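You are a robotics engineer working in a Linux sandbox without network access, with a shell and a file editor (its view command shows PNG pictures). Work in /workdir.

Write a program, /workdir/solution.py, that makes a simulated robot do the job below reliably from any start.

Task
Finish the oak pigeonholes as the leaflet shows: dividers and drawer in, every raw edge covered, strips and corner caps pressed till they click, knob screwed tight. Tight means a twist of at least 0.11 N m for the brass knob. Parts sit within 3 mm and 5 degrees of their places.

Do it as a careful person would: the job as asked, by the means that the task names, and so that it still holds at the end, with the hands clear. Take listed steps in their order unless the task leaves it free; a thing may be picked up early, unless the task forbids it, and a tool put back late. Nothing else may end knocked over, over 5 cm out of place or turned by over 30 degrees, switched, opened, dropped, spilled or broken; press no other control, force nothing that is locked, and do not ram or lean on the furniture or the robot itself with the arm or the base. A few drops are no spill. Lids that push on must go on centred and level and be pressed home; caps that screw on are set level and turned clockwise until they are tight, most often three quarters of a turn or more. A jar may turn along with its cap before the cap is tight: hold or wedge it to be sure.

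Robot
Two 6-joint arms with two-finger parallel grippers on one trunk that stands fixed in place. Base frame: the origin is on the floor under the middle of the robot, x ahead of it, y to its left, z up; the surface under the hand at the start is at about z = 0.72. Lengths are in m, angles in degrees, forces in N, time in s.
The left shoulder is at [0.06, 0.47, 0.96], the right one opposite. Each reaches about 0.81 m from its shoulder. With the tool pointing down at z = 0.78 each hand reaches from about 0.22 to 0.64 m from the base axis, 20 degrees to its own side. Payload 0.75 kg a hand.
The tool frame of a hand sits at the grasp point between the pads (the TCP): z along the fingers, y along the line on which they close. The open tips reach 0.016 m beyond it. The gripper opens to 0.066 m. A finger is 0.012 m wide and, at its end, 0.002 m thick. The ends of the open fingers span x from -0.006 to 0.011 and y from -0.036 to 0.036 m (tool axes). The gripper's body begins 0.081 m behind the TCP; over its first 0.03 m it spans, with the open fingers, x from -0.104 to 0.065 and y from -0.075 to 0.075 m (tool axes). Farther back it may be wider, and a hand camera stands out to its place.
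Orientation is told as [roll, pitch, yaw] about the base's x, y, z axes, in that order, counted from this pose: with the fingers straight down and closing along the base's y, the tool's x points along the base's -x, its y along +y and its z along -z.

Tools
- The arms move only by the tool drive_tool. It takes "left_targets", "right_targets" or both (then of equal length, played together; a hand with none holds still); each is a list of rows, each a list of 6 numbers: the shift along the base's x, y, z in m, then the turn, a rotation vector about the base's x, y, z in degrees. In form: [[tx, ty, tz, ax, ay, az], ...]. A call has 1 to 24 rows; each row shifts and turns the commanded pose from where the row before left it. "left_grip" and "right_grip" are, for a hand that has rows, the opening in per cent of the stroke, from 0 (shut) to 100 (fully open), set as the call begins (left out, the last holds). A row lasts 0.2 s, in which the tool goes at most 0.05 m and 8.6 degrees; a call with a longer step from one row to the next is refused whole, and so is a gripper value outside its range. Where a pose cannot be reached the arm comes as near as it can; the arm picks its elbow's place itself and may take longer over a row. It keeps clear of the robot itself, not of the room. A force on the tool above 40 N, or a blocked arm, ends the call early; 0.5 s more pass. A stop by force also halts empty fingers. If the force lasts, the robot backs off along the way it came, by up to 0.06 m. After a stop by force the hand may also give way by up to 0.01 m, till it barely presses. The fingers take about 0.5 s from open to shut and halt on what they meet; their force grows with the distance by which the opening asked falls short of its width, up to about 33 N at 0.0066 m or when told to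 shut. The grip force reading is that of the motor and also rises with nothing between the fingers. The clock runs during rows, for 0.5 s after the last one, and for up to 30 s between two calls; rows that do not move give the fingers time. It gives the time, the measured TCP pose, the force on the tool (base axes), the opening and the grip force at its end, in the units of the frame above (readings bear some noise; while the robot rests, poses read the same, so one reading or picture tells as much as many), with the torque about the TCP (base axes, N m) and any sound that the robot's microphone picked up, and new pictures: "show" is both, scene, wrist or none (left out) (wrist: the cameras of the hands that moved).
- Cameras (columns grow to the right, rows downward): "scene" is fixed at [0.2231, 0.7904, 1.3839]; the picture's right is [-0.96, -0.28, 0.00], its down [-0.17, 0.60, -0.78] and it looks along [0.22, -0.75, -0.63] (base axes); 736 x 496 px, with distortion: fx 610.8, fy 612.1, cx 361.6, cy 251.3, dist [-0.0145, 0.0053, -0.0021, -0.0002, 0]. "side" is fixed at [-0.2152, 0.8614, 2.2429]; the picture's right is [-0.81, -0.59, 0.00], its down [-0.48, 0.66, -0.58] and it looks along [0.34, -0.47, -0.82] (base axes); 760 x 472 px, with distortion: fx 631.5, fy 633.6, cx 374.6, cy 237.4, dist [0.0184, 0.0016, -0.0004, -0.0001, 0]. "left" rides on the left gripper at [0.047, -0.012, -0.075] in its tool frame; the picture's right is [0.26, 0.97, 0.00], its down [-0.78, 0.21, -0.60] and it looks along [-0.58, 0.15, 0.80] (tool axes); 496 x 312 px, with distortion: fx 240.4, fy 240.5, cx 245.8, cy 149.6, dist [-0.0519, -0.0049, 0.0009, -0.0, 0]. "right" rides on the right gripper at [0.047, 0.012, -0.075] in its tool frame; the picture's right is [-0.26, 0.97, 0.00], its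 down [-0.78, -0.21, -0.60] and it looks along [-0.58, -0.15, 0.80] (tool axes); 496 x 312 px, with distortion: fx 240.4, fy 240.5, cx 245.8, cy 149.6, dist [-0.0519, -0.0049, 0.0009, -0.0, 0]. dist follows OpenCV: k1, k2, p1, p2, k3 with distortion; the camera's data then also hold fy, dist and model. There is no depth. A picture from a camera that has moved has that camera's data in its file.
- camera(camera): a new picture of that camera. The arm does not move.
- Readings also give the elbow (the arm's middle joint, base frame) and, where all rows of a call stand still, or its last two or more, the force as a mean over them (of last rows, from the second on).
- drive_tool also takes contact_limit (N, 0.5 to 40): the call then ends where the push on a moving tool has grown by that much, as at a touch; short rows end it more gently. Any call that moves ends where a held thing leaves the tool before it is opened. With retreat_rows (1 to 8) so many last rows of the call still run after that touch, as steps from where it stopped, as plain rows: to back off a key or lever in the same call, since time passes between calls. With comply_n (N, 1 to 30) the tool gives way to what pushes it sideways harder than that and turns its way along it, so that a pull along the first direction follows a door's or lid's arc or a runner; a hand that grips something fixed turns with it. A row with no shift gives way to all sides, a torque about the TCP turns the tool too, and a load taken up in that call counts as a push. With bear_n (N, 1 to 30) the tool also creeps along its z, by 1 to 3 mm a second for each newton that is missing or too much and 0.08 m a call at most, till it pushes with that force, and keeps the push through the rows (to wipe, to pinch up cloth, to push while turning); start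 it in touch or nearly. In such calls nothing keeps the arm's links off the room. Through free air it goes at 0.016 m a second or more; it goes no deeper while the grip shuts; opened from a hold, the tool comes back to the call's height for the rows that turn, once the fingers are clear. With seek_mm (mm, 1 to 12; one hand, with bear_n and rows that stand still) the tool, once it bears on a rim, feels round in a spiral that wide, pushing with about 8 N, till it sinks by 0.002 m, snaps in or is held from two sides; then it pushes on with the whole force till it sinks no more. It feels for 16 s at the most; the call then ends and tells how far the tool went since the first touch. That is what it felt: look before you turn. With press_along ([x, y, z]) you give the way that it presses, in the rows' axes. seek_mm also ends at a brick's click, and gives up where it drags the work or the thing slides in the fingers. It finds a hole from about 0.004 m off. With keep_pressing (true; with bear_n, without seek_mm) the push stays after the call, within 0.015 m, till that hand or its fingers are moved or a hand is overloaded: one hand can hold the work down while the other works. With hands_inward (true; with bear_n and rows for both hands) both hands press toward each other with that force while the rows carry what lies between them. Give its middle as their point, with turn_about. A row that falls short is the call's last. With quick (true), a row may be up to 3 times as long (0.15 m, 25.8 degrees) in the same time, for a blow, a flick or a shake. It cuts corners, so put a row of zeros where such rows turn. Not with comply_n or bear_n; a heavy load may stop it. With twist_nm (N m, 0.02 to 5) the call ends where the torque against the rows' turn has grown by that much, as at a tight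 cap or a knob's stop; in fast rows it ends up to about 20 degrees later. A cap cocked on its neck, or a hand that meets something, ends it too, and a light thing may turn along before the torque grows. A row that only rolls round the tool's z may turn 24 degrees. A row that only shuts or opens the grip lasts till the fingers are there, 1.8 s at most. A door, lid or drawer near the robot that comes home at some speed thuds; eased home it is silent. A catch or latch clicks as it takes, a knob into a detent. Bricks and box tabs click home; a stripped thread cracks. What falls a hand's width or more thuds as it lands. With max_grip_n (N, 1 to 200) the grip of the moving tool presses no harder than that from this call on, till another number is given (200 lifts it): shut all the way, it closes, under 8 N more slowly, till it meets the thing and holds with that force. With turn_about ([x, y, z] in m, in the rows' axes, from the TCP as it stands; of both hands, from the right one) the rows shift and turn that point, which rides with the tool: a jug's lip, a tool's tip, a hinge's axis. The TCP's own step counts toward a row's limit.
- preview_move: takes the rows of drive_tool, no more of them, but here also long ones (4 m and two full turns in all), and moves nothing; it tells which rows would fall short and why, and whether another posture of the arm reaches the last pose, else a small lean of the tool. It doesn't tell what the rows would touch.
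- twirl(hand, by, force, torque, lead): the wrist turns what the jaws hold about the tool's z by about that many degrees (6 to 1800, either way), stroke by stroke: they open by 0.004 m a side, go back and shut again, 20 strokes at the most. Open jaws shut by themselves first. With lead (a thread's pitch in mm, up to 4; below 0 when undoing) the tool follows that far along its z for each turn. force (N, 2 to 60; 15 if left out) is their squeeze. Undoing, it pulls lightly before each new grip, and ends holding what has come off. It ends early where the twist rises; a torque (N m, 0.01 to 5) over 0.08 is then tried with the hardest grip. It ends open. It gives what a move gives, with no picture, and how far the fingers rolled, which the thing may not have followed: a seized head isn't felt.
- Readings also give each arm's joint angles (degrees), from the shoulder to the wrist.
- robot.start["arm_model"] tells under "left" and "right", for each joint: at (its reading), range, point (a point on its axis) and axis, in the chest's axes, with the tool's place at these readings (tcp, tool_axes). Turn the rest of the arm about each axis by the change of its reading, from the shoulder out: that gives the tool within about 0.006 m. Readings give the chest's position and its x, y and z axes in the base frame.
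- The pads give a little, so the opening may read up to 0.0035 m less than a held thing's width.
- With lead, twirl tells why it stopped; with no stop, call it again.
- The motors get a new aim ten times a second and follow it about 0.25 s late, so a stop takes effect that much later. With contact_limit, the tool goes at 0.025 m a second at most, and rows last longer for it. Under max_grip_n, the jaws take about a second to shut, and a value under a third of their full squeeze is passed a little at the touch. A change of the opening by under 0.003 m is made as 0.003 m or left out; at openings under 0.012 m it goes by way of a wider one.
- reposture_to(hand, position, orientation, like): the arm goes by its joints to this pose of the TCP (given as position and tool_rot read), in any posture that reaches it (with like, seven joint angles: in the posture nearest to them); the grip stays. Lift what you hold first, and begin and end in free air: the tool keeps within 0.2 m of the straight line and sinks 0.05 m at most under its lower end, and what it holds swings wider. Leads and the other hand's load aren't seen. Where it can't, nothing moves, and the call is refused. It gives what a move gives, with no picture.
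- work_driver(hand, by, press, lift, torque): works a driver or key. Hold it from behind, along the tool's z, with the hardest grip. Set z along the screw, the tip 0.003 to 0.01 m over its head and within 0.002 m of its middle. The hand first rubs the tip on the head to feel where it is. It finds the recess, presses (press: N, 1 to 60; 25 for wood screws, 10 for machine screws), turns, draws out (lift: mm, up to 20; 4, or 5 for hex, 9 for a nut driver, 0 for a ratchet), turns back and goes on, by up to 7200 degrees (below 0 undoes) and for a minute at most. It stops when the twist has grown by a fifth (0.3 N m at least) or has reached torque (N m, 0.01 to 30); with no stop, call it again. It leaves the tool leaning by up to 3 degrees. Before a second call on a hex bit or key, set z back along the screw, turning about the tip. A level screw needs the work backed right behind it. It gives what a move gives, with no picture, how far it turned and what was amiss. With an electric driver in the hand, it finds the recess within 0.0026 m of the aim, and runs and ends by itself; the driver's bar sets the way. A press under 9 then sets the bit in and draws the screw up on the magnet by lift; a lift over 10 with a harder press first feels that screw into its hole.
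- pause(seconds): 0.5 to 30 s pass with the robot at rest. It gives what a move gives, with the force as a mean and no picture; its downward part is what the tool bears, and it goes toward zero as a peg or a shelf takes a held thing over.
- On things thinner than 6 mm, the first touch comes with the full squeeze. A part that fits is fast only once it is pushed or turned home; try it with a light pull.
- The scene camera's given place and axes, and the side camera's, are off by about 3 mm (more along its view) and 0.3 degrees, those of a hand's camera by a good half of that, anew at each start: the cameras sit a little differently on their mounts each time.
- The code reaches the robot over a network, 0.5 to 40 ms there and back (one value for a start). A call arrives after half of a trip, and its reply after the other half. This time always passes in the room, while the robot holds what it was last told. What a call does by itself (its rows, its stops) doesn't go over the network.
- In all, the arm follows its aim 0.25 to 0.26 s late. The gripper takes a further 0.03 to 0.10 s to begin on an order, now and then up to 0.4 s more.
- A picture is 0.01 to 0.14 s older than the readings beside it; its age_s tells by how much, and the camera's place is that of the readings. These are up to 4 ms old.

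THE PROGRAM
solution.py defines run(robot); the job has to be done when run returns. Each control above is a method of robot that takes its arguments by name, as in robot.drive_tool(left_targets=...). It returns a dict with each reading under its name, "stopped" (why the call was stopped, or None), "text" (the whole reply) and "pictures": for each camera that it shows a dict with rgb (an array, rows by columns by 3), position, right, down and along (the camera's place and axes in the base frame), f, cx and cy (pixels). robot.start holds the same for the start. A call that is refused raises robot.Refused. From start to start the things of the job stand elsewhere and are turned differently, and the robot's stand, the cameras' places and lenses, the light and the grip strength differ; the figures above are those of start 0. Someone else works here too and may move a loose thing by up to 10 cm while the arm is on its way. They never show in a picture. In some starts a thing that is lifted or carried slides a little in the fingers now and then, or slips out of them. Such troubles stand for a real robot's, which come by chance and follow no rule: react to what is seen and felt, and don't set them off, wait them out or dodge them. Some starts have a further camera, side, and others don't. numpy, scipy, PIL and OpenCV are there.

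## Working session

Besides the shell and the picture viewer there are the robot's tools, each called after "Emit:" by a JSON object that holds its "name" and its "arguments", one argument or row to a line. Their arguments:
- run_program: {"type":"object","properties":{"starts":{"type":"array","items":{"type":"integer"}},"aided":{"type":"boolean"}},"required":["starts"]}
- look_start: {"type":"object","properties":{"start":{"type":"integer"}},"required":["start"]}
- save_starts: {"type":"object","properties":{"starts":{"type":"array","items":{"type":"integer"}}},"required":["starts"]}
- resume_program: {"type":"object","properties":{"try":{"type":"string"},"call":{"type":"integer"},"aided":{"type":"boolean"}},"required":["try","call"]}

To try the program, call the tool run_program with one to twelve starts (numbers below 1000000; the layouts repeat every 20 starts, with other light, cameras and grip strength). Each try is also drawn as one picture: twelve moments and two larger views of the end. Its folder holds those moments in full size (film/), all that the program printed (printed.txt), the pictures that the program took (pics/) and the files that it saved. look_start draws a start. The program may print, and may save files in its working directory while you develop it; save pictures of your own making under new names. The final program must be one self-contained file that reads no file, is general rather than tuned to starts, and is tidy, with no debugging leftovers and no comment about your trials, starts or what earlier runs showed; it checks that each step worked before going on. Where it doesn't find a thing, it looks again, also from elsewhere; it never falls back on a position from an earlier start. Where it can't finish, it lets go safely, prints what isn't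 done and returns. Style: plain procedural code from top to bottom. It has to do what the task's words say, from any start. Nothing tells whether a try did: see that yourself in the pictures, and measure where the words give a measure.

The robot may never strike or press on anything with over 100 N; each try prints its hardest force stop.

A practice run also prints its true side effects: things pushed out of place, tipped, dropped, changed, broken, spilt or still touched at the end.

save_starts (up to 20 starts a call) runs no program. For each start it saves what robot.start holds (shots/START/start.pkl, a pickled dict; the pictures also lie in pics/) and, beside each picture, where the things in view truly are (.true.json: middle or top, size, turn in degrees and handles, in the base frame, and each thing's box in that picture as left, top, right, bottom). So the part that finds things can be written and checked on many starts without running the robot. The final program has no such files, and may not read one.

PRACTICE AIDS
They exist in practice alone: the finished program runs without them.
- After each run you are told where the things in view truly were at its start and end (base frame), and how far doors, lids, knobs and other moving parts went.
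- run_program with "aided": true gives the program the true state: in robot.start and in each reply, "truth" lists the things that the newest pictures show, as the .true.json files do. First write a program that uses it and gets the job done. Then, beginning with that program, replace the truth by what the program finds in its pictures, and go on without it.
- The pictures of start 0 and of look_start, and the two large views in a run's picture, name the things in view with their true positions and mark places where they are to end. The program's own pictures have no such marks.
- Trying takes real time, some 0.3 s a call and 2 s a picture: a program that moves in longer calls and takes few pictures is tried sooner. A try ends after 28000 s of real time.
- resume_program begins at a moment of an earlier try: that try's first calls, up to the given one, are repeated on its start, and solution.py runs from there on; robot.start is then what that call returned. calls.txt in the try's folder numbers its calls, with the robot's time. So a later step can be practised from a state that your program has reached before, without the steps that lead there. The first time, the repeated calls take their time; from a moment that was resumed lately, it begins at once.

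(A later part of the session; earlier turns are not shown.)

```bash
cd /workdir; cat src/c_vision.py src/c_wsearch.py src/d_kin.py
```

```text
# ---------------------------------------------------------------- pictures

def read_picture(picture):
    """What the matching needs of a picture: lens, stated pose, colours, the robot's own pixels."""
    rgb = np.asarray(picture["rgb"], np.float32)
    soft = cv2.GaussianBlur(rgb, (0, 0), 1.3)
    red, green, blue = soft[..., 0], soft[..., 1], soft[..., 2]
    robot = ((red < 75) & (red - blue < 0.30 * red + 2.5)).astype(np.uint8)
    robot = cv2.morphologyEx(robot, cv2.MORPH_OPEN, np.ones((5, 5), np.uint8))
    stated = np.eye(4)
    stated[:3, :3] = Rotation.from_matrix(np.array([picture[k] for k in ("right", "down", "along")]).T).as_matrix()
    stated[:3, 3] = np.array(picture["position"]) * 1000
    return {"rgb": rgb, "stated": stated, "size": np.array(rgb.shape[1::-1]),
            "robot": cv2.dilate(robot, np.ones((3, 3), np.uint8)).astype(np.float32),
            "f": np.array([picture["f"], picture.get("fy", picture["f"])]),
            "centre": np.array([picture["cx"], picture["cy"]]),
            "dist": np.array(picture.get("dist", np.zeros(5)), float)}


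def distort(view, xy):
    k1, k2, p1, p2, k3 = view["dist"]
    x, y = xy[..., 0], xy[..., 1]
    r2 = np.minimum(x * x + y * y, 3.0)
    gain = 1 + r2 * (k1 + r2 * (k2 + r2 * k3))
    return np.stack([x * gain + 2 * p1 * x * y + p2 * (r2 + 2 * x * x),
                     y * gain + 2 * p2 * x * y + p1 * (r2 + 2 * y * y)], -1)


def project(view, points):
    """Pixels of points that are given in the camera's frame."""
    return distort(view, points[..., :2] / np.maximum(points[..., 2:], 1.0)) * view["f"] + view["centre"]


def rays_of(view, pixels):
    wanted = (pixels - view["centre"]) / view["f"]
    xy = wanted.copy()
    for _ in range(7):
        xy += wanted - distort(view, xy)
    return np.concatenate([xy, np.ones_like(xy[..., :1])], -1)


def sample(image, pixels):
    flat = np.asarray(pixels, np.float32).reshape(len(pixels), -1, 2)
    out = [cv2.remap(image, part[..., 0], part[..., 1], cv2.INTER_LINEAR, borderMode=cv2.BORDER_REPLICATE)
           for part in np.array_split(flat, len(flat) // 30000 + 1)]
    return np.concatenate(out).reshape(pixels.shape[:-1] + image.shape[2:])


def in_frame(view, pixels, margin):
    return np.all((pixels > margin) & (pixels < view["size"] - 1 - margin), -1)


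# ---------------------------------------------------------------- drawing the kit

def slabs(origin, inverse, lo, hi):
    a, b = (lo - origin) * inverse, (hi - origin) * inverse
    return np.minimum(a, b), np.maximum(a, b)


def cast(bodies, camera, rays):
    """Depth and paint that each ray of the camera meets first, and the index of that body."""
    depth = np.full(len(rays), 1e9)
    paint = np.full(len(rays), NOTHING)
    owner = np.full(len(rays), -1)
    for index, (shape, T) in enumerate(bodies.values()):
        local = inv(T) @ camera
        origin, way = local[:3, 3], rays @ local[:3, :3].T
        inverse = 1 / np.where(np.abs(way) < 1e-9, 1e-9, way)
        for lo, hi, paints, cuts, _ in shape["blocks"]:
            near, far = slabs(origin, inverse, lo, hi)
            enter, leave = near.max(1), far.min(1)
            hit = np.flatnonzero((enter < leave) & (enter > 0) & (enter < depth))
            if not len(hit):
                continue
            enter, leave, met = enter[hit], leave[hit], paints[near[hit].argmax(1)]
            for cut_lo, cut_hi, cut_paints in cuts:
                near, far = slabs(origin, inverse[hit], cut_lo, cut_hi)
                inside = (near.max(1) < enter + 1e-4) & (far.min(1) > enter)
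                enter = np.where(inside, far.min(1), enter)
                met = np.where(inside, cut_paints[far.argmin(1)], met)
            good = (enter < leave - 1e-4) & (enter < depth[hit])
            depth[hit[good]], paint[hit[good]], owner[hit[good]] = enter[good], met[good], index
        for top, radius, height, paints, _ in shape["drums"]:
            off, square = origin - top, np.sum(way[:, :2] ** 2, 1) + 1e-12
            middle = -way[:, :2] @ off[:2] / square
            half = np.sqrt(np.maximum(middle ** 2 - (off[:2] @ off[:2] - radius ** 2) / square, 0))
            near, far = slabs(off[2], inverse[:, 2], -height - 1e-3, 0.0)
            enter = np.maximum(middle - half, near)
            good = (enter < np.minimum(middle + half, far)) & (enter > 0) & (enter < depth + 0.3)
            depth[good], owner[good] = enter[good], index
            paint[good] = np.where(middle - half > near, *paints)[good]
    return depth, paint, owner


def outline(view, bodies, camera, wanted, spacing):
    """Points along the visible edges of the wanted bodies, with the change of colour across each."""
    found = []
    for name in wanted:
        index, (shape, T) = list(bodies).index(name), bodies[name]
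        to_camera = inv(camera) @ T
        points = apply(to_camera, shape["points"])
        pixels = project(view, points)
        along = project(view, points + shape["steps"] @ to_camera[:3, :3].T) - pixels
        length = np.hypot(*along.T) + 1e-9
        chosen = shape["lottery"] < length / spacing
        ids = np.flatnonzero(chosen & (points[:, 2] > 15) & in_frame(view, pixels, 2))
        along = along[ids] / length[ids, None]
        found.append((np.full(len(ids), index), ids, points[ids], pixels[ids], along[:, ::-1] * [1, -1],
                      apply(to_camera, shape["points"][ids] - rounding(shape, ids, inv(to_camera)[:3, 3]))))
    body, ids, sharp, pixels, normal, points = (np.concatenate(column) for column in zip(*found))
    probes = pixels + np.array([-0.35, 0.35, -1.6, 1.6])[:, None, None] * normal
    depth, paint, owner = (a.reshape(4, -1) for a in cast(bodies, camera, rays_of(view, probes.reshape(-1, 2))))
    slack = 1.0 + 0.012 * sharp[:, 2]
    own = (owner[:2] == body) & (np.abs(depth[:2] - sharp[:, 2]) < slack)
    seen = own.any(0) & (depth[:2].min(0) > sharp[:, 2] - 2 * slack) & (paint[0] != paint[1])
    seen &= (paint[2] == paint[0]) & (paint[3] == paint[1]) & (paint[:2] != ROBOT).all(0)
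    edges = {"body": body, "id": ids, "point": points, "normal": normal, "before": paint[0], "after": paint[1],
             "pixel": project(view, points)}
    return {key: value[seen] for key, value in edges.items()}


def rounding(shape, ids, eye):
    """How far the visible line of a rounded edge lies inside the sharp corner."""
    a, b = shape["faces"][ids, 0], shape["faces"][ids, 1]
    to_eye = eye - shape["points"][ids]
    ea, eb = np.sum(to_eye * a, 1, keepdims=True), np.sum(to_eye * b, 1, keepdims=True)
    way = np.where(ea * eb < 0, np.abs(eb) * a + np.abs(ea) * b, a + b)
    way /= np.linalg.norm(way, axis=1, keepdims=True) + 1e-9
    return shape["radii"][ids, None] * (a + b - way)


# ---------------------------------------------------------------- matching edges

def expected_change(edges):
    """The change of brightness and hue across each edge; none can be told between two glossy faces."""
    paints = np.array([edges["before"], edges["after"]])
    change = np.diff(np.log(COLOURS[paints] + 12), axis=0)[0] @ COLOUR_AXES.T
    change[np.isin(paints, BRASSES).all(0) | np.isin(paints, VENEERS).all(0)] = 0
    return change


def likeness(change, expected):
    """How well the changes of colour seen along each line agree with the one expected there (0 to 1)."""
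    size = np.linalg.norm(expected, axis=1)[:, None] + 1e-9
    along = np.maximum(np.einsum("nsk,nk->ns", change, expected) / size, 0)
    agreement = along / (np.linalg.norm(change, axis=2) + 1e-6)
    return np.tanh(along / (0.45 * size + 0.1)) * agreement ** 2 * (size > MIN_HUE_CONTRAST)


def edge_profiles(view, edges, reach):
    """How well each step across each edge fits the colours that should meet there (0 to 1)."""
    steps = np.arange(-reach - 1.5, reach + 1.6, 0.5)
    normal = edges["normal"][:, None]
    line = edges["pixel"][:, None] + steps[:, None] * normal
    tangent = normal[..., ::-1] * [1, -1]
    colour = sum(sample(view["rgb"], line + k * tangent) for k in (-1.5, -0.5, 0.5, 1.5)) / 4
    colour = ndimage.gaussian_filter1d(colour, 1.0, axis=1)
    before, after = colour[:, :-6], colour[:, 6:]
    change, expected = (np.log(after + 12) - np.log(before + 12)) @ COLOUR_AXES.T, expected_change(edges)
    # Shadows and gloss can reverse the change of brightness, but leave that of hue.
    fit = np.maximum(likeness(change, expected), 0.9 * likeness(change * (0.15, 1, 1), expected * (0, 1, 1)))
    slope = np.linalg.norm(colour[:, 4:-2] - colour[:, 2:-4], axis=2)
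    blind = (sample(view["robot"], line) > 0) | ~in_frame(view, line, 1)
    blind = ndimage.maximum_filter1d(blind, 7, axis=1)[:, 3:-3]
    return steps[3:-3], np.where(blind, 0, fit), slope, blind


def edge_candidates(view, edges, reach, count):
    """The best few places across each edge: offsets in pixels, their fit, and whether the edge is hidden."""
    steps, fit, slope, blind = edge_profiles(view, edges, reach)
    left, mid, right = slope[:, :-2], slope[:, 1:-1], slope[:, 2:]
    score = np.where((mid > left) & (mid >= right), fit[:, 1:-1], 0)
    offset = steps[1:-1] + 0.25 * np.clip((left - right) / np.minimum(left + right - 2 * mid, -1e-6), -1, 1)
    best = np.argsort(-score, 1)[:, :count]
    return np.take_along_axis(offset, best, 1), np.take_along_axis(score, best, 1), blind[:, len(steps) // 2]


def edge_jacobian(view, edges, frame):
    """Pixels that each edge moves across itself per step of a frame (given in the camera's) that carries it."""
    points = edges["point"]
    pull = np.stack([np.sum((project(view, points + 0.01 * axis) - edges["pixel"]) * edges["normal"], 1) / 0.01
                     for axis in np.eye(3)], 1) @ frame[:3, :3]
    return np.c_[pull, np.radians(np.cross(apply(inv(frame), points), pull))]


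def solve_edges(jacobian, offsets, scores, mean, prior, search):
    """The step that lays most edges on candidates, and the information gained."""
    values, vectors = np.linalg.eigh(prior)
    root = vectors * np.sqrt(np.maximum(values, 0))
    J, offsets = jacobian @ root, offsets - (jacobian @ mean)[:, None]
    sway = np.sqrt(np.mean(np.sum(J * J, 1)))
    starts = np.linalg.lstsq(root, -mean, rcond=1e-6)[0][None]
    widths = [1.2, 0.8, 0.6, 0.6]
    if search:
        starts = np.r_[starts, np.random.default_rng(0).normal(size=(search, len(mean)))]
        widths = list(np.geomspace(max(0.3 * sway, 1.5), 0.8, 9)) + [0.6]
    for width in widths:
        miss = offsets - (starts @ J.T)[..., None]
        near = scores * np.exp(-0.5 * (miss / width) ** 2)
        merit = EDGE_WORTH * near.max(2).sum(1) - 0.5 * np.sum(starts ** 2, 1)
        keep = np.argsort(-merit)[:max(12, len(starts) // 4)]
        share = near[keep] / (near[keep].sum(2, keepdims=True) + 0.25) * scores * EDGE_WORTH / width ** 2
        weight = share.sum(2)
        H = (J.T * weight[:, None]) @ J + np.eye(len(mean))
        starts = np.linalg.solve(H, ((share * offsets).sum(2) @ J)[..., None])[..., 0]
    return mean + root @ starts[0], (jacobian.T * weight[0]) @ jacobian


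def match(view, bodies, camera, wanted, frame, prior, carried):
    """Corrects a frame (given in the kit's) so that the wanted bodies' edges fit the picture.

    The frame carries the camera or the wanted bodies.  Gives the step in that
    frame, the information on it, and how many edge points fit and are in view.
    """
    total = np.eye(4)
    rounds = [(True, 8.0), (True, 6.0), (False, 4.0), (False, 4.0)]
    for number, (search, spacing) in enumerate(rounds):
        motion = frame @ total @ inv(frame)
        eye = motion @ camera if carried == "camera" else camera
        placed = {name: (shape, motion @ T if carried == "bodies" and name in wanted else T)
                  for name, (shape, T) in bodies.items()}
        edges = outline(view, placed, eye, wanted, spacing)
        distinct = np.linalg.norm(expected_change(edges), axis=1) > MIN_CONTRAST
        edges = {key: value[distinct] for key, value in edges.items()}
        if len(edges["id"]) < 6:
            return np.zeros(6), np.zeros((6, 6)), 0, 0
        jacobian = edge_jacobian(view, edges, inv(eye) @ frame @ total) * (-1 if carried == "camera" else 1)
        sway = np.sqrt(np.mean(np.sum(jacobian @ prior * jacobian, 1)))
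        reach = np.ceil(np.clip(3 * sway, 4, [60, 10, 4, 4][number]))
        offsets, scores, hidden = edge_candidates(view, edges, reach, int(2 + reach // 12))
        tries = int(np.clip(8 * sway ** 1.5, 20, 600) if number == 0 else 20) if search else 0
        step, info = solve_edges(jacobian, offsets, scores, -to_step(total), prior, tries)
        total = total @ from_step(step)
    fits = ((np.abs(offsets - (jacobian @ step)[:, None]) < 1.0) & (scores > 0.3)).any(1)
    return to_step(total), info, int(fits.sum()), int(np.sum(~hidden | fits))



# ---------------------------------------------------------------- searching

def top_view(view, camera, centre, half, scale):
    """The picture's changes of colour along x and y on the level plane through the centre."""
    steps = np.arange(-half, half + 1) * scale
    points = apply(inv(camera), np.stack(np.broadcast_arrays(steps[None], steps[:, None], 0.0), -1) + centre)
    pixels = project(view, points)
    seen = in_frame(view, pixels, 3) & (points[..., 2] > 15) & (sample(view["robot"], pixels) == 0)
    colour = cv2.GaussianBlur(np.log(sample(view["rgb"], pixels) + 12) @ COLOUR_AXES.T, (0, 0), 1.0)
    seen = ndimage.binary_erosion(seen, iterations=2)[..., None]
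    return np.gradient(colour, axis=1) * seen, np.gradient(colour, axis=0) * seen


def likely_poses(view, camera, shape, T, radius, count):
    """Level poses within a radius of T at which the outline of the shape's top shows best."""
    points, steps = shape["points"], shape["steps"]
    top = (points[:, 2] > points[:, 2].max() - 0.01) & (np.abs(steps[:, 2]) < 1e-6)
    points, steps = points[top], steps[top]
    size = np.hypot(*points[:, :2].T).max()
    scale = max(0.7, size / 70)
    own, half = int(size / scale) + 2, int((size + radius) / scale) + 2
    along_x, along_y = top_view(view, camera, T[:3, 3] + (0, 0, points[0, 2]), half, scale)
    normals = np.radians(np.arange(12) * 15)
    strengths = [np.linalg.norm(along_x * np.cos(a) + along_y * np.sin(a), axis=2) for a in normals]
    strengths = [np.tanh((one - strengths[i - 6]) / 0.05).astype(np.float32) for i, one in enumerate(strengths)]
    yaws, scores = np.arange(0, 180, np.clip(np.degrees(2.5 * scale / size), 2, 15)), []
    for yaw in yaws:
        cells = np.round(apply(pose(yaw=yaw), points)[:, :2] / scale).astype(int) + own
        bins = np.round((np.degrees(np.arctan2(steps[:, 1], steps[:, 0])) + yaw + 90) / 15).astype(int) % 12
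        score = 0
        for i in np.unique(bins):
            template = np.zeros((2 * own + 1, 2 * own + 1), np.float32)
            template[cells[bins == i, 1], cells[bins == i, 0]] = 1
            score = score + cv2.matchTemplate(strengths[i], template, cv2.TM_CCORR)
        scores.append(score)
    best, which = np.max(scores, 0), np.argmax(scores, 0)
    rows, columns = np.nonzero(best == ndimage.maximum_filter(best, int(8 / scale) | 1))
    order = np.argsort(-best[rows, columns])[:count]
    return [pose(*(T[:2, 3] + (np.array([column, row]) + own - half) * scale), T[2, 3], yaws[which[row, column]] + flip)
            for row, column in zip(rows[order], columns[order]) for flip in (0, 180)]


def find_kit(bodies, picture):
    """The kit's pose in the base frame from a fixed camera's picture, or None."""
    view = read_picture(picture)
    found, most = None, 250
    for kit in likely_poses(view, view["stated"], bodies["carcass"][0], pose(450, 0, TABLE_TOP + 18), 250, 5):
        for prior in (spread(5, 5, 6, 0.3, 0.3, 1.5), spread(2, 2, 3, 0.2, 0.2, 0.5)):
            camera = inv(kit) @ view["stated"]
            step, _, fitted, shown = match(view, bodies, camera, list(bodies), pose(), prior, "camera")
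            kit = kit @ inv(from_step(step))
            NOTE("kit", to_step(kit), fitted, shown)
            if fitted < 0.4 * shown:
                break
        if fitted > max(most, 0.55 * shown):
            found, most = kit, fitted
            if fitted > 0.7 * shown:
                break
    return found


def fit_body(bodies, view, camera, name, T, prior):
    """The pose near T at which a body fits the picture best, and how many of its edge points fit and are in view."""
    step, _, fitted, shown = match(view, {**bodies, name: (bodies[name][0], T)}, camera, [name], T, prior, "bodies")
    return T @ from_step(step), fitted, shown

# ---------------------------------------------------------------- the arms' joints

JOINTS = [0, 1, 3, 4, 5, 6]
SOFTNESS = np.array([1.0, 0.28, 0.27, 1.8, 1.05, 5.3])
SAG = np.array([0.0, 0.15, 0.12, 0.35, 0.35, 0.35])
FRICTION = np.array([0.28, 0.0, 0.38, 0.11, 0.12, 0.25])
LOAD_FRICTION = np.array([0.0, 0.62, 0.0, 0.0, 0.0, 0.0])
DOWN = np.diag([-1.0, 1.0, -1.0, 1.0])


def arm_geometry(start, hand):
    model = start["arm_model"][hand]
    chest = np.array(start["chest position"])
    tool = np.eye(4)
    tool[:3, :3] = Rotation.from_matrix(np.array(model["tool_axes"]).T).as_matrix()
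    tool[:3, 3] = (model["tcp"] + chest) * 1000
    axes = np.array(model["axis"])[JOINTS]
    return {"at": np.array(model["at"])[JOINTS], "range": np.array(model["range"])[JOINTS], "tool": tool,
            "points": (np.array(model["point"])[JOINTS] + chest) * 1000,
            "axes": axes / np.linalg.norm(axes, axis=1, keepdims=True)}


def forward(geometry, joints):
    """The tool's pose, its motion (mm, degrees; base axes) per degree of each joint, and the joints' places."""
    turns = Rotation.from_rotvec(geometry["axes"] * np.radians(joints - geometry["at"])[:, None]).as_matrix()
    T, axes, points = np.eye(4), [], []
    for turn, axis, point in zip(turns, geometry["axes"], geometry["points"]):
        axes.append(T[:3, :3] @ axis)
        points.append(apply(T, point))
        link = np.eye(4)
        link[:3, :3], link[:3, 3] = turn, point - turn @ point
        T = T @ link
    T, axes, points = T @ geometry["tool"], np.array(axes), np.array(points)
    return T, np.r_[np.radians(np.cross(axes, T[:3, 3] - points)).T, axes.T], points


def gap(target, T):
    """The shift and turn, in the parent's axes, from the pose T to the target."""
    turn = Rotation.from_matrix(target[:3, :3] @ T[:3, :3].T).as_rotvec()
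    return np.r_[target[:3, 3] - T[:3, 3], np.degrees(turn)]


def inverse(geometry, target, joints):
    """Joint angles for a pose, and by how much they miss it."""
    joints = np.array(joints, float)
    for _ in range(60):
        T, J, _ = forward(geometry, joints)
        miss = gap(target, T)
        if np.abs(miss).max() < 1e-3:
            break
        step = np.linalg.solve(J.T @ J + 1e-4 * np.eye(6), J.T @ miss)
        joints += step / max(1.0, np.abs(step).max() / 12)
        joints[2] = max(joints[2], 14.0)
    return joints, np.abs(miss).max()


def read_tool(reply, hand):
    return pose(*np.array(reply[hand + "_position"]) * 1000, *reply[hand + "_tool_rot"][::-1]) @ DOWN


def droop(geometry, joints):
    """By how many degrees the arm's own weight holds each joint behind its aim."""
    T, J, points = forward(geometry, joints)
    torque = np.zeros(6)
    for carriers, mass, centre in ((2, 0.8, (points[1] + points[2]) / 2), (4, 0.7, (points[2] + points[4]) / 2),
                                   (6, 1.0, apply(T, (-20, 10, -120)))):
        lever = np.cross(centre - points[:carriers], (0, 0, 9.81e-3 * mass))
        torque[:carriers] += np.sum(lever * J[3:, :carriers].T, 1)
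    return SAG * torque


def aim_for(geometry, joints, slack, load=0.0):
    """The command under which the joints come to these angles, moving in the directions of the slack."""
    sag = droop(geometry, joints)
    return forward(geometry, joints + sag + (FRICTION + LOAD_FRICTION * np.abs(sag)) * slack + load)[0]
```

```bash
cd /workdir; cat src/e_track.py src/f_move.py src/g_plan.py
```

```text
# ---------------------------------------------------------------- where the hands really are

BASE, OFFSETS, MOUNT, LOCAL = (slice(i, i + 6) for i in range(0, 24, 6))
LOCAL_SPREAD = spread(0.6, 0.6, 0.6, 0.14, 0.14, 0.14)
SLACKER = spread(1.6, 1, 2, 0.8, 4, 1.2)
FINGER_HULLS = [np.array([(-1.5, 0, 16), (8.3, 0, 16), (8.3, 2, 16), (-1.5, 2, 16), (-28, 7, -60), (-28, 30, -60),
                          (22, 6, -50), (22, 30, -50)], float),
                np.array([(x, y, z) for x, z in ((20, -44), (31, -52), (31, -66), (0, -66)) for y in (7, 30)], float)]
FINGER_LINES = np.array([[(-2.64, 0.22, 12), (-19.39, 4.78, -35)], [(9.03, 3.45, 12), (18.52, 23.6, -35)]])
TIP, TIP_EDGE = np.array([3.4, 0.0, 15.8]), np.array([8.5, 0.0, 15.8])


def new_arm(start, hand):
    """An arm's readings, and the errors that lie between them and its true pose in the kit's frame."""
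    geometry, tool = arm_geometry(start, hand), read_tool(start, hand)
    joints = inverse(geometry, tool, np.array(start[hand + "_joint angles"])[JOINTS])[0]
    cov = spread(6, 6, 6, 0.4, 0.4, 0.4, 0.5, 0.7, 0.9, 2, 2, 1.5, 1.2, 1.2, 1.8, 0.2, 0.2, 0.2, 0, 0, 0, 0, 0, 0)
    cov[LOCAL, LOCAL] = LOCAL_SPREAD
    return {"hand": hand, "geometry": geometry, "joints": joints, "width": start[hand + "_grip_width"] * 1000,
            "base": pose(), "offsets": np.zeros(6), "local": np.zeros(6), "cov": cov,
            "mount": inv(tool) @ read_picture(start["pictures"][hand])["stated"],
            "aim": forward(geometry, joints + droop(geometry, joints))[0], "slack": np.zeros(6),
            "target": None, "force": np.zeros(3), "held": None, "grasp": pose(), "grasped": pose(), "play": None}


def tool_pose(arm):
    return arm["base"] @ forward(arm["geometry"], arm["joints"] + arm["offsets"])[0] @ from_step(arm["local"])


def joints_for(arm, target, near):
    """The joint readings at which the tool truly has this pose, and by how much they miss it."""
    wanted = inv(arm["base"]) @ target @ inv(from_step(arm["local"]))
    joints, miss = inverse(arm["geometry"], wanted, near + arm["offsets"])
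    return joints - arm["offsets"], miss


def take_readings(cell, reply):
    """Follows both arms to their new readings; what was learnt for one spot fades as a hand leaves it."""
    cell["reply"] = reply
    cell["heard"] += str(reply.get("heard") or "")
    for hand, arm in cell["arms"].items():
        tool = read_tool(reply, hand)
        moved = gap(tool, forward(arm["geometry"], arm["joints"])[0])
        kept = np.exp(-np.linalg.norm(moved[:3]) / 250 - np.linalg.norm(moved[3:]) / 60 - 0.01)
        arm["joints"] = inverse(arm["geometry"], tool, np.array(reply[hand + "_joint angles"])[JOINTS])[0]
        arm["width"] = reply[hand + "_grip_width"] * 1000
        arm["local"] *= kept
        arm["cov"][LOCAL] *= kept
        arm["cov"][:, LOCAL] *= kept
        arm["cov"][LOCAL, LOCAL] += (1 - kept ** 2) * LOCAL_SPREAD
        if arm["held"]:
            place_body(cell, arm["held"], tool_pose(arm) @ arm["grasp"])


def place_body(cell, name, T):
    cell["bodies"][name] = (cell["bodies"][name][0], T)


def camera_errors(arm):
    """How each of the arm's errors moves its camera, as a step in the camera's frame."""
    T, J, _ = forward(arm["geometry"], arm["joints"] + arm["offsets"])
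    from_tool = step_map(inv(arm["mount"]))
    in_tool = np.r_[T[:3, :3].T @ J[:3], T[:3, :3].T @ J[3:]]
    return np.c_[step_map(inv(tool_pose(arm) @ arm["mount"])), from_tool @ in_tool, np.eye(6), from_tool]


def correct_arm(arm, H, step, info):
    """Spreads a measured step over the arm's errors (a Kalman update)."""
    cov, prior = arm["cov"], H @ arm["cov"] @ H.T
    info = np.linalg.solve(np.eye(6) + info @ spread(0.15, 0.15, 0.15, 0.05, 0.05, 0.05), info)
    change = cov @ H.T @ np.linalg.solve(prior, step)
    cov -= cov @ H.T @ np.linalg.solve(np.eye(6) + info @ prior, info) @ H @ cov
    arm["cov"] = (cov + cov.T) / 2
    arm["base"] = from_step(change[BASE]) @ arm["base"]
    arm["offsets"] += change[OFFSETS]
    arm["mount"] = arm["mount"] @ from_step(change[MOUNT])
    arm["local"] += change[LOCAL]


def finger_points(arm, points, side):
    """Points of one finger in the camera's frame."""
    return apply(inv(arm["mount"]), (points + (0, arm["width"] / 2, 0)) * (1, side, 1))


def hand_view(arm, picture):
    """A hand camera's picture with its own fingers masked."""
    view = read_picture(picture)
    fingers = np.zeros(view["robot"].shape, np.uint8)
    for side in (-1, 1):
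        for hull in FINGER_HULLS:
            mixes = np.linspace(hull[:, None], hull[None], 5).reshape(-1, 3)
            pixels = project(view, finger_points(arm, mixes, side))
            cv2.fillConvexPoly(fingers, cv2.convexHull(np.round(pixels).astype(np.int32)), 1)
    view["robot"] = np.maximum(view["robot"], cv2.dilate(fingers, np.ones((3, 3), np.uint8)))
    return view


def calibrate_mount(arm, picture):
    """Finds how the camera sits on the hand from the outline of the fingers."""
    view = read_picture(picture)
    view["robot"][:] = 0
    for reach, tries in ((14, 60), (4, 0)):
        points, normals = [], []
        for side in (-1, 1):
            middle = project(view, finger_points(arm, FINGER_LINES.mean((0, 1)), side))
            for ends in FINGER_LINES:
                line = finger_points(arm, np.linspace(*ends, 30), side)
                pixels = project(view, line)
                normal = np.gradient(pixels, axis=0)[:, ::-1] * (1, -1)
                normal *= np.sign(normal[15] @ (pixels[15] - middle)) / np.hypot(*normal.T)[:, None]
                points.append(line)
                normals.append(normal)
        points = np.concatenate(points)
        edges = {"point": points, "pixel": project(view, points), "normal": np.concatenate(normals),
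                 "before": np.full(len(points), ROBOT), "after": np.full(len(points), TABLE)}
        offsets, scores, _ = edge_candidates(view, edges, reach, 3)
        step, info = solve_edges(-edge_jacobian(view, edges, pose()), offsets, scores, np.zeros(6),
                                 arm["cov"][MOUNT, MOUNT], tries)
        arm["mount"] = arm["mount"] @ from_step(step)
    correct_arm(arm, np.eye(24)[MOUNT], np.zeros(6), info / 4)


def locate_hand(cell, arm, view, wanted):
    """Corrects the arm's pose from a picture of things whose poses are known; tells whether they fitted."""
    H = camera_errors(arm)
    camera = tool_pose(arm) @ arm["mount"]
    step, info, fitted, shown = match(view, cell["bodies"], camera, wanted, camera, H @ arm["cov"] @ H.T, "camera")
    good = fitted > max(30, 0.45 * shown)
    if good:
        correct_arm(arm, H, step, info)
    NOTE("hand", arm["hand"], step, fitted, shown, "" if good else "BAD")
    return good


def fit_held(cell, arm, view, grasp, prior):
    """The grasp near a given one at which the held part fits the picture, and how many edge points fit and show."""
    tool, name = tool_pose(arm), arm["held"]
    place_body(cell, name, tool @ grasp)
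    step, _, fitted, shown = match(view, cell["bodies"], tool @ arm["mount"], [name], tool @ pose(*TIP), prior, "bodies")
    return pose(*TIP) @ from_step(step) @ pose(*-TIP) @ grasp, fitted, shown


def locate_held(cell, arm, view):
    """Corrects where the held part sits in the fingers; it may have slid down or swung round in them."""
    down = -tool_pose(arm)[2, :3] * (1, 0, 1)
    slack = np.outer(np.r_[4 * down, 0, 0, 0], np.r_[4 * down, 0, 0, 0]) + arm["play"] * SLACKER
    near = fit_held(cell, arm, view, arm["grasped"], arm["play"])
    far = fit_held(cell, arm, view, arm["grasped"], slack)
    if max(near[1], far[1]) < 0.5 * near[2] and cell["parts"][arm["held"]]["depths"][0] > 12:
        starts = (pose(*TIP + fall * down, 0, swing) @ pose(*-TIP) for fall, swing in product(range(-7, 29, 7), (-10, 0, 10)))
        far = max((fit_held(cell, arm, view, start @ arm["grasped"], slack) for start in starts), key=lambda fit: fit[1])
    slid = far[1] > max(near[1] + 22, 0.5 * far[2])
    NOTE("held", to_step(pose(*-TIP) @ near[0] @ inv(arm["grasped"]) @ pose(*TIP)), *near[1:], "| far", to_step(pose(*-TIP) @ far[0] @ inv(arm["grasped"]) @ pose(*TIP)), *far[1:], "SLID" if slid else "")
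    if slid:
        arm["grasp"] = arm["grasped"] = far[0]
    elif near[1] > 0.35 * near[2]:
        arm["grasp"] = near[0]
    place_body(cell, arm["held"], tool_pose(arm) @ arm["grasp"])


# ---------------------------------------------------------------- moving

JOINT_STRIDE = 13.0


def shifted(T, step):
    """The pose after a shift and a turn about its own origin, both in the parent's axes."""
    out = from_step(np.asarray(step, float))
    out[:3, :3] = out[:3, :3] @ T[:3, :3]
    out[:3, 3] += T[:3, 3]
    return out


def between(start, end, stride, turn):
    """Poses along the straight way, at most a stride (mm) and a turn (degrees) apart."""
    way = gap(end, start)
    count = max(1, int(np.ceil(max(np.linalg.norm(way[:3]) / stride, np.linalg.norm(way[3:]) / turn))))
    return [shifted(start, way * (i + 1) / count) for i in range(count)]


def send(cell, arm, aims, **options):
    """Commands these poses (base frame) row by row; gives the reply."""
    rows, last = [], arm["aim"]
    for aim in aims:
        for T in between(last, aim, 49, 8.5):
            rows.append((gap(T, last) * (1e-3, 1e-3, 1e-3, 1, 1, 1)).tolist())
            last = T
    if "grip" in options:
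        options[arm["hand"] + "_grip"] = float(np.clip(options.pop("grip") / 0.66, 0, 100))
    for first in range(0, len(rows), 24):
        reply = cell["robot"].drive_tool(**{arm["hand"] + "_targets": rows[first:first + 24]}, **options)
        take_readings(cell, reply)
        if reply["stopped"]:
            break
    arm["aim"] = last
    if reply["stopped"] or "out of reach" in reply["text"]:
        arm["slack"] = np.zeros(6)
        rest_aim(arm, 1.0)
    if reply["stopped"] and "left the tool" in reply["stopped"] and arm["held"]:
        raise Slipped(f"the {arm['held']} slipped out of the {arm['hand']} hand")
    if reply["stopped"] and "twist_nm" not in options:
        raise Trouble(f"the {arm['hand']} hand was stopped: {reply['stopped']}")
    return reply


def rest_aim(arm, trust):
    """Draws the remembered aim toward the one that explains where the free arm has come to rest."""
    arm["aim"] = shifted(arm["aim"], trust * gap(aim_for(arm["geometry"], arm["joints"], arm["slack"]), arm["aim"]))


def joint_path(arm, targets, stride, turn, start=None):
    """Joint readings along straight lines through the targets, and the number of each one's target."""
    T = tool_pose(arm) if start is None else start
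    path, legs = [joints_for(arm, T, arm["joints"])[0]], [0]
    low, high = arm["geometry"]["range"].T
    for leg, target in enumerate(targets):
        steps = between(T, target, stride, turn)
        for i, T in enumerate(steps):
            joints, miss = joints_for(arm, T, path[-1])
            straight = joints[2] < 22 or joints[4] < 11
            if miss > 0.1 or straight or np.any(joints < low + 2) or np.any(joints > high - 2):
                raise Trouble(f"the {arm['hand']} arm can't reach {np.round(target[:3, 3])}")
            count = int(np.abs(joints - path[-1]).max() / JOINT_STRIDE) + 2
            path.extend(np.linspace(path[-1], joints, count)[1:])
            legs.extend(np.linspace(legs[-1], leg + (i + 1) / len(steps), count)[1:])
    return path, legs


def follow(cell, arm, path, forces, point, **options):
    """Leads the joints along a path in spite of droop and friction, while a point of the tool pushes with forces."""
    aims, last = [], path[0]
    for joints, force in zip(path[1:], forces[1:]):
        T, J, _ = forward(arm["geometry"], joints)
        force = force @ arm["base"][:3, :3]
        load = SOFTNESS * (np.degrees(force @ J[:3]) + np.cross(T[:3, :3] @ point, force) @ J[3:]) / 1000
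        turning = np.abs(joints + load - last) > 0.06
        arm["slack"] = np.where(turning, np.sign(joints + load - last), arm["slack"])
        last = np.where(turning, joints + load, last)
        aims.append(aim_for(arm["geometry"], joints, arm["slack"], load))
    return send(cell, arm, aims + aims[-1:], **options)


def move(cell, arm, *targets, stride=35.0, turn=7.0, **options):
    """Takes the tool through free air by these true poses of the kit's frame."""
    path, _ = joint_path(arm, targets, stride, turn)
    reply = follow(cell, arm, path, np.zeros((len(path), 3)), TIP, **options)
    rest_aim(arm, 0.6)
    arm["target"], arm["force"] = None, np.zeros(3)
    NOTE("move", arm["hand"], gap(tool_pose(arm), targets[-1]))
    return reply


def bear(cell, arm, *steps, point=TIP, stride=2.5, turn=1.0, **options):
    """Works in touch with things: each step is a pose to go toward and a force (N) to push with there."""
    targets, forces = zip(*steps)
    path, legs = joint_path(arm, targets, stride, turn, arm["target"])
    forces = np.array([arm["force"], *forces], float)
    forces = np.array([np.interp(legs, np.arange(len(forces)), column) for column in forces.T]).T
    arm["target"], arm["force"] = targets[-1], forces[-1]
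    return follow(cell, arm, path, forces, point, **options)


def set_grip(cell, arm, width, **options):
    return send(cell, arm, [arm["aim"]], grip=width, **options)


def picture_from(cell, arm):
    reply = send(cell, arm, [arm["aim"]], show="wrist")
    return hand_view(arm, reply["pictures"][arm["hand"]])


def tool_at(point, yaw, lean=0.0):
    """The tool's pose with its fingertips at this point; a positive lean points them along the yaw's direction."""
    return pose(*point, yaw, -lean) @ DOWN @ pose(*-TIP)


# ---------------------------------------------------------------- planning how a part is carried

WRIST = np.array([0.0, 0.0, -200.0])
EASY_REACH, FULL_REACH = 555.0, 590.0
JOINT_MARGINS = (15, 7, 15, 15, 15, 15)
PALM = np.array([(x, s * y, z) for x, y, z in ((-20, 75, -81), (20, 75, -81), (-104, 25, -81), (62, 28, -68))
                 for s in (-1, 1)], float)
STAND = pose(-152, 0, 84, 90)
OPEN_TO_TAKE, OPEN_TO_LEAVE = 14.0, 9.0


def raised(T, height):
    return pose(z=height) @ T


def to_shoulder(arm, T):
    """The way from the wrist to the shoulder when the tool has this pose."""
    return apply(arm["base"], arm["geometry"]["points"][1]) - apply(T, WRIST)


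def reaches(arm, T):
    joints, miss = joints_for(arm, T, np.array([40.0, 20.0, 80.0, 0.0, 70.0, 40.0]))
    joints[5] = (joints[5] + 180) % 360 - 180
    low, high = arm["geometry"]["range"].T
    return miss < 0.1 and joints[4] > 15 and np.all(np.minimum(joints - low, high - joints) > JOINT_MARGINS)


def hand_is_clear(bodies, T, width):
    """Whether the hand keeps off all bodies at this pose and opening."""
    hulls = [(hull + (0, min(width, 66) / 2, 0)) * (1, side, 1) for hull in FINGER_HULLS for side in (-1, 1)] + [PALM]
    points = np.concatenate([np.linspace(a, b, 20) for hull in hulls for i, a in enumerate(hull) for b in hull[:i]])
    margin = np.clip(0.5 + 0.15 * (TIP[2] - points[:, 2]), 0.5, 4.0)
    for shape, place in bodies.values():
        local = apply(inv(place) @ T, points)
        for lo, hi in shape["solids"]:
            if np.any(np.linalg.norm(local - np.clip(local, lo, hi), axis=1) < margin):
                return False
    return True


def entry_pose(part, plan, x, y, z, dip=0.0, roll=0.0, skew=0.0):
    """The part's pose with the leading corner of its foot this far from the corner of the hole's mouth.

    x and y count toward that corner; dip and roll are shares of the part's full tilt; skew is a turn in degrees.
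    """
    (sx, sy), (length, width, depth) = plan["lead"], part["foot"]
    corner = pose(yaw=plan["yaw"]) @ pose(sx * length / 2, sy * width / 2, -depth)
    pitch = dip * np.degrees(part["dip"] / part["size"][0])
    tilt = pose(sx * x, sy * y, z, 0, sx * pitch, -sy * roll * part["roll"])
    return raised(plan["seat"], part["travel"]) @ pose(yaw=skew) @ corner @ tilt @ inv(corner)


def plan_fits(cell, part, start, plan):
    """Whether the arm reaches all poses of a plan and the hand keeps clear in them."""
    arm, to_tool, width = cell["arms"][plan["hand"]], inv(plan["grasp"]), part["size"][1]
    others = {name: body for name, body in cell["bodies"].items() if name != part["name"]}
    take, tilted = start @ to_tool, entry_pose(part, plan, 0, 0, part["entry"][0][2], 1, 1) @ to_tool
    leave = entry_pose(part, plan, 0, 0, -part["loose"]) @ to_tool
    poses = [take, raised(take, 50), leave, raised(leave, part["loose"] + 10), raised(tilted, 25)]
    return (all(np.linalg.norm(to_shoulder(arm, T)) < FULL_REACH and reaches(arm, T) for T in poses)
            and hand_is_clear({**others, "part": (part["shape"], start)}, take, width + OPEN_TO_TAKE)
            and hand_is_clear(others, leave, width + OPEN_TO_LEAVE)
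            and (part["kind"] not in CLICKING or hand_is_clear(others, raised(tilted, 1.5), width)))


def best_grip(cell, part, start, goal):
    """The easiest way for one hand to take a part from one pose to another, or None."""
    length, plans = part["size"][0], []
    bulk = length * part["size"][1] * part["foot"][2]
    alongs = np.multiply(part["alongs"], length)
    for depth, yaw, lean, along in product(part["depths"], part["yaws"], range(0, 45, 5), alongs):
        to_tool = pose(yaw=yaw) @ tool_at((along, 0, 6 * np.sin(np.radians(lean)) - depth), 0, lean)
        effort = (lean / 30) ** 2 + (along / length / 0.18) ** 2 + (bulk * along / 1.5e6) ** 2
        effort += (part["depths"][0] - depth) / 12
        for (hand, arm), turn in product(cell["arms"].items(), part["turns"]):
            seat = goal @ pose(yaw=turn)
            tools = start @ to_tool, raised(seat, part["travel"]) @ to_tool
            ways = [to_shoulder(arm, T) for T in tools]
            if max(map(np.linalg.norm, ways)) < FULL_REACH:
                strain = sum((max(np.linalg.norm(way) - EASY_REACH, 0) / 20) ** 2 for way in ways)
                twist = sum(np.arctan2(way @ T[:3, 1], way @ T[:3, 0]) ** 2 for way, T in zip(ways, tools)) / 5
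                lead = np.where(ways[1] @ (seat @ pose(yaw=yaw))[:3, :2] > 0, 1, -1)
                lead[0] *= -1 if part["kind"] == "strip" else 1
                plans.append({"cost": effort + strain + twist, "hand": hand, "grasp": inv(to_tool), "depth": depth,
                              "yaw": yaw, "seat": seat, "lead": lead, "place": goal, "final": goal is part["home"]})
                plans[-1]["dev"] = (hand, depth, yaw, lean, round(along), turn, [round(np.linalg.norm(w)) for w in ways])  # DEV
    plans.sort(key=lambda plan: plan["cost"])
    return next((plan for plan in plans if plan_fits(cell, part, start, plan)), None)


def resting_places(cell, part):
    """Where one hand can leave a part for the other: free-standing, or loose in a like part's empty place."""
    if part["kind"] == "divider":
        return [STAND]
    return [other["home"] for name, other in cell["parts"].items()
            if name not in cell["fitted"] and other is not part and other["size"] == part["size"]]


def plan_carry(cell, part):
    """The next leg of a part's way home."""
    start = cell["bodies"][part["name"]][1]
    plans = [best_grip(cell, part, start, part["home"])]
    if not plans[0] or plans[0]["cost"] > 3.5:
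        for place in resting_places(cell, part):
            first, second = best_grip(cell, part, start, place), best_grip(cell, part, place, part["home"])
            if first and second:
                plans.append({**first, "cost": first["cost"] + second["cost"] + 3})
    plans = [plan for plan in plans if plan]
    if not plans:
        raise Trouble(f"no hand can take the {part['name']} to its place")
    return min(plans, key=lambda plan: plan["cost"])
```

```bash
cd /workdir; sed -n 1,270p src/h_job.py
```

```text
# ---------------------------------------------------------------- getting about and looking

TRAVEL_HEIGHT = 135.0
PARKED = {"left": tool_at((-90, 330, 210), 0), "right": tool_at((-90, -330, 210), 0)}
CARCASS_PLAY = spread(0.6, 0.6, 0.1, 0.02, 0.02, 0.15)
IN_NEST = spread(0.4, 0.4, 0.15, 0.2, 0.2, 0.6)
ASTRAY = spread(3, 3, 0.3, 0.2, 0.2, 3)


def travel_pose(cell, arm, T):
    """The pose above T at which the hand and its load pass over everything, drawn in if that is far out."""
    lowest = apply(T, TIP)[2]
    if arm["held"]:
        lowest = min(lowest, apply(T @ arm["grasp"], (0, 0, -cell["parts"][arm["held"]]["foot"][2]))[2])
    T = raised(T, max(TRAVEL_HEIGHT - lowest, 0))
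    way = to_shoulder(arm, T)
    return pose(*way[:2] * max(1 - 578 / np.linalg.norm(way), 0)) @ T


def way_to(cell, arm, target):
    """Poses up, across and down to the target on which the wrist neither straightens nor runs out of turn, or None."""
    up, over = travel_pose(cell, arm, tool_pose(arm)), travel_pose(cell, arm, target)
    for higher, (gone, turned, spin) in product((0, 70), ((0.5, 0.5, 0), (0.8, 0, 0), (0.2, 1, 0), (0.5, 0.5, 180))):
        via = shifted(shifted(up, gap(over, up) * np.repeat((gone, turned), 3)), (0, 0, higher, 0, 0, spin))
        way = [up, via, over, target] if higher or spin or gone != turned else [up, over, target]
        try:
            joint_path(arm, way, 35, 7)
        except Trouble:
            continue
        return way
    return None


def travel(cell, arm, target, **options):
    """Takes the hand over everything to the target."""
    for _ in range(3):
        way = way_to(cell, arm, target)
        if way is None:
            break
        move(cell, arm, *way, **options)
        if np.linalg.norm(gap(target, tool_pose(arm))[:3]) < 12:
            return
    raise Trouble(f"the {arm['hand']} hand doesn't get to {np.round(target[:3, 3])}")


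def call_up(cell, hand):
    """Gives one arm, with the other parked out of its way."""
    for other, arm in cell["arms"].items():
        if other != hand and np.linalg.norm(gap(PARKED[other], tool_pose(arm))[:3]) > 30:
            travel(cell, arm, PARKED[other])
    cell["arms"][hand]["cov"][BASE, BASE] += CARCASS_PLAY
    return cell["arms"][hand]


def look(cell, arm, at_carcass=False):
    """Takes a picture and corrects the hand and its load by it; gives the view, or None if nothing fitted."""
    view = picture_from(cell, arm)
    known = [name for name in cell["bodies"] if name not in cell["loose"] and name != arm["held"]]
    good = at_carcass and locate_hand(cell, arm, view, ["carcass"] + cell["fitted"])
    good = good or locate_hand(cell, arm, view, known)
    if arm["held"]:
        locate_held(cell, arm, view)
    SNAP(cell)
    return view if good else None


def see_part(cell, arm, view, name, prior):
    """Corrects a part's pose from a hand's view: True if it is there, False if not, None if it is out of sight."""
    T, fitted, shown = fit_body(cell["bodies"], view, tool_pose(arm) @ arm["mount"], name, cell["bodies"][name][1], prior)
    NOTE("see", name, gap(T, cell["bodies"][name][1]), fitted, shown)
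    if shown < 12:
        return None
    if fitted > 0.45 * shown:
        place_body(cell, name, T)
    return fitted > (0.45 if name in cell["loose"] else 0.25) * shown


def search_view(cell, view, camera, name):
    """Looks for a part that has been moved but still stands upright; tells whether it was found."""
    shape, last = cell["bodies"][name]
    found, most = None, 20
    for T in likely_poses(view, camera, shape, pose(*last[:2, 3], cell["parts"][name]["foot"][2]), 130, 5):
        T, fitted, shown = fit_body(cell["bodies"], view, camera, name, T, ASTRAY)
        NOTE("search", name, to_step(T), fitted, shown)
        merit = fitted * (1.15 if T[:3, 0] @ last[:3, 0] > 0 else 1.0)
        if fitted > 0.55 * shown and merit > most:
            found, most = T, merit
    if found is not None:
        place_body(cell, name, found)
        cell["loose"].add(name)
    return found is not None


def search(cell, name):
    """Looks for a missing part from several sides."""
    x, y = cell["bodies"][name][1][:2, 3]
    arm = call_up(cell, "left" if y > 0 else "right")
    for dx, dy, yaw in ((-90, 0, 0), (-50, 60, -50), (-50, -60, 50), (-140, 0, 0), (-20, 0, 0)):
        spot = tool_at((max(x + dx, -150), y + dy, 220), yaw)
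        if way_to(cell, arm, spot):
            travel(cell, arm, spot)
            view = look(cell, arm)
            if view and search_view(cell, view, tool_pose(arm) @ arm["mount"], name):
                return
    raise Trouble(f"the {name} is nowhere to be seen")


# ---------------------------------------------------------------- taking a part

GRASP_PLAY = {None: (0.5, 0.3, 0.4, 1.2, 1.0, 0.8), "strip": (0.5, 0.3, 0.4, 1.2, 0.25, 0.8),
              "drawer": (0.5, 0.7, 0.4, 3.0, 1.0, 0.8)}


def still_there(cell, arm, name):
    """Looks whether the part, and the loose things about it, are where they were thought to be."""
    view = look(cell, arm)
    if not view:
        return None
    for other in [name] + sorted(cell["loose"] - {name}):
        if see_part(cell, arm, view, other, ASTRAY if other in cell["loose"] else IN_NEST) is False:
            search(cell, other)
            return False
    return True


def take(cell, arm, part, plan):
    """Picks the part up; tells whether that worked."""
    name, width = part["name"], part["size"][1]

    def above(height):
        return raised(cell["bodies"][name][1] @ inv(plan["grasp"]), height)

    travel(cell, arm, above(max(plan["depth"] + 35, 115 - apply(above(0), TIP)[2])), grip=width + OPEN_TO_TAKE)
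    for height, stride in ((plan["depth"] + 14, 15), (0, 7)):
        if still_there(cell, arm, name) is False:
            return False
        move(cell, arm, above(height), stride=stride)
    look(cell, arm)
    if np.linalg.norm(gap(above(0), tool_pose(arm))[:3]) > 1.0:
        move(cell, arm, above(0))
    for deeper in (0.3, 0.8, 1.3):
        if gap(tool_pose(arm), above(0))[2] > 0.5:
            move(cell, arm, above(-deeper))
    set_grip(cell, arm, 0)
    NOTE("grip", name, arm["width"], gap(tool_pose(arm), above(0)))
    if abs(arm["width"] - width + 1.2) > 2.5:
        set_grip(cell, arm, width + OPEN_TO_TAKE)
        move(cell, arm, above(plan["depth"] + 20), stride=10)
        return False
    # The closing fingers centre the part and turn it square to their faces.
    off = to_step(pose(*-TIP) @ inv(tool_pose(arm)) @ cell["bodies"][name][1] @ inv(plan["grasp"]) @ pose(*TIP))
    arm["grasp"] = arm["grasped"] = pose(*TIP) @ from_step(off * (1, 0, 1, 0, 1, 0)) @ pose(*-TIP) @ plan["grasp"]
    arm["held"], arm["play"] = name, spread(*GRASP_PLAY.get(part["kind"], GRASP_PLAY[None]))
    cell["loose"].discard(name)
    move(cell, arm, raised(tool_pose(arm), 20), stride=5)
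    return True


# ---------------------------------------------------------------- putting a part in

SHIFTS = [(0, 0), (-1.2, -0.6), (0.8, 0.8), (-1.5, 0.8), (1, -1.2), (-2.5, -1.5), (0, 0), (-1, 1.5), (-3, 0)]
DETOURS = [(0, 0, 0), (0.4, 1.2, 0), (0.8, 2, 0), (0, -1.2, 0), (0.8, 1.2, 0.4), (0.8, 1.2, -0.4), (1.6, 2.8, 0),
           (-0.8, 0.6, 0), (0, -2.2, 0)]


def entry_tool(arm, part, plan, *where):
    return entry_pose(part, plan, *where) @ inv(arm["grasp"])


def guide(cell, arm, part, plan, where, force, **options):
    """Leads the held part toward an entry pose while its foot pushes with a force (toward the corner, and up)."""
    force = (plan["seat"] @ pose(yaw=plan["yaw"]))[:3, :3] @ np.multiply(force, (*plan["lead"], 1))
    foot = apply(arm["grasp"], (apply(inv(arm["grasp"]), TIP)[0], 0, -part["foot"][2]))
    bear(cell, arm, (entry_tool(arm, part, plan, *where), force), point=foot, **options)
    NOTE("guide", np.array(where, float), to_step(inv(entry_pose(part, plan, 0, 0, 0)) @ cell["bodies"][part["name"]][1]), cell["reply"][arm["hand"] + "_force"])


def depth_in(cell, part, plan):
    """How deep the held part's foot is in its hole: a panel's at its higher end, else at the middle."""
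    length, _, depth = part["foot"]
    ends = [(s * length / 2 * (part["kind"] != "strip"), 0, -depth) for s in (-1, 1)]
    ends = apply(cell["bodies"][part["name"]][1], ends)
    return plan["seat"][2, 3] - depth + part["travel"] - ends[:, 2].max()


def off_middle(cell, part, plan):
    """How far the held part's foot lies off the middle of its hole, toward the leading corner, and its skew."""
    foot = pose(z=-part["foot"][2], yaw=plan["yaw"])
    off = to_step(inv(plan["seat"] @ foot) @ cell["bodies"][part["name"]][1] @ foot)
    return np.r_[off[:2] * plan["lead"], off[5]]


def enter(cell, arm, part, plan, shift):
    """Sets a corner of the tilted foot into the hole, slides it into the hole's corner and stands the part up."""
    short = shift - np.array(part["short"])
    move(cell, arm, entry_tool(arm, part, plan, *short, 20, 1, 1), stride=12)
    look(cell, arm, True)
    move(cell, arm, entry_tool(arm, part, plan, *short, 6 + 4 * (part["kind"] == "strip"), 1, 1), stride=5)
    for x, y, z, dip, roll, force in part["entry"]:
        where = short[0] if x is None else x, short[1] if y is None else y, z, dip, roll
        guide(cell, arm, part, plan, where, force, stride=1.5, turn=1.2)
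    if part["kind"] == "strip":
        return rock_in(cell, arm, part, plan)
    depth = -part["entry"][-1][2]
    NOTE("level", part["name"], depth_in(cell, part, plan), "of", depth)
    if depth_in(cell, part, plan) < (0.4 if part["loose"] < 20 else 0.7) * depth:
        return False
    depth = min(part["loose"], 11)
    lower(cell, arm, part, plan, depth, 3)
    look(cell, arm, True)
    NOTE("entered", part["name"], depth_in(cell, part, plan), "of", depth)
    return depth_in(cell, part, plan) > 0.6 * depth


def rock_in(cell, arm, part, plan):
    """Rocks the held strip across its slot, so that it drops in; tells whether the slot holds it from both sides."""
    for _ in range(3):
        play = 0.0
        for side in (1, -1):
            guide(cell, arm, part, plan, (1, 2.3 * side, -part["loose"]), (0.8, 1.2 * side, -3), stride=1.5)
            play += side * off_middle(cell, part, plan)[1]
        NOTE("rocked", part["name"], play, off_middle(cell, part, plan), depth_in(cell, part, plan))
        if play < 2.8 and depth_in(cell, part, plan) > 3.2:
            guide(cell, arm, part, plan, (0, 0, -part["loose"]), (0, 0, -2))
            return True
    return False


def lower(cell, arm, part, plan, goal, tries):
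    """Lets the part down its hole to a depth; where it catches, it is eased up, looked at and led a little aside."""
    aside, caught = np.zeros(3), 0
    while caught < tries and depth_in(cell, part, plan) < goal - 1.5:
        depth = depth_in(cell, part, plan)
        if caught and depth > 12:
            guide(cell, arm, part, plan, (0, 0.5, -max(depth - 4, 11)), (0, 0, 1.5))
            arm["cov"][BASE, BASE] += CARCASS_PLAY
            look(cell, arm, True)
            aside = np.array([0, 0.5, 0])
        # A long panel runs truest along the side that leads.
        detour = DETOURS[(caught + (part["size"][0] > 100 and 9 < depth < 20)) % len(DETOURS)]
        detour = np.multiply(detour, min(part["size"][1] / 16, part["loose"] / 12, 1))
        miss = np.clip(off_middle(cell, part, plan) - aside, (-2, -2, -0.5), (2, 2, 0.5))
        aside = detour - 0.5 * miss * (1, 1, part["loose"] > 20)
        aim = min(depth + (6 if depth < 24 or caught else 25), goal + 0.5)
        push = 1 if depth < 9 else 2 * (caught > 2 and depth > 24)
        guide(cell, arm, part, plan, (*aside[:2], -aim, 0, 0, aside[2]), (0, 0, -push), stride=5)
        caught = caught + 1 if depth_in(cell, part, plan) < depth + 0.4 * (aim - depth) else 0
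    return caught < tries


def press_held(cell, arm, part, plan):
    """Presses the held part harder and harder until it clicks; tells whether it is well down in its hole."""
    for force in (8, 12, 16) if part["kind"] == "cap" else (9, 14, 20):
        if "snap" not in cell["heard"]:
            guide(cell, arm, part, plan, (0, 0, -part["travel"]), (0, 0, -force))
    down = "snap" in cell["heard"] or depth_in(cell, part, plan) > part["travel"] - 2.5
    NOTE("pressed", part["name"], force, cell["heard"], off_middle(cell, part, plan), depth_in(cell, part, plan))
    guide(cell, arm, part, plan, (0, 0, -part["travel"]), (0, 0, 0))
    return down


def pressing_pose(arm, point):
    """The tool's pose with the edge of its fingertips on a point, leaning no more than the arm's reach demands."""
    way = -to_shoulder(arm, tool_at(point, 0))
    for lean in range(10, 50, 5):
        T = pose(*point, np.degrees(np.arctan2(way[1], way[0])), -lean) @ DOWN @ pose(*-TIP_EDGE)
        if np.linalg.norm(to_shoulder(arm, T)) < EASY_REACH:
            break
```

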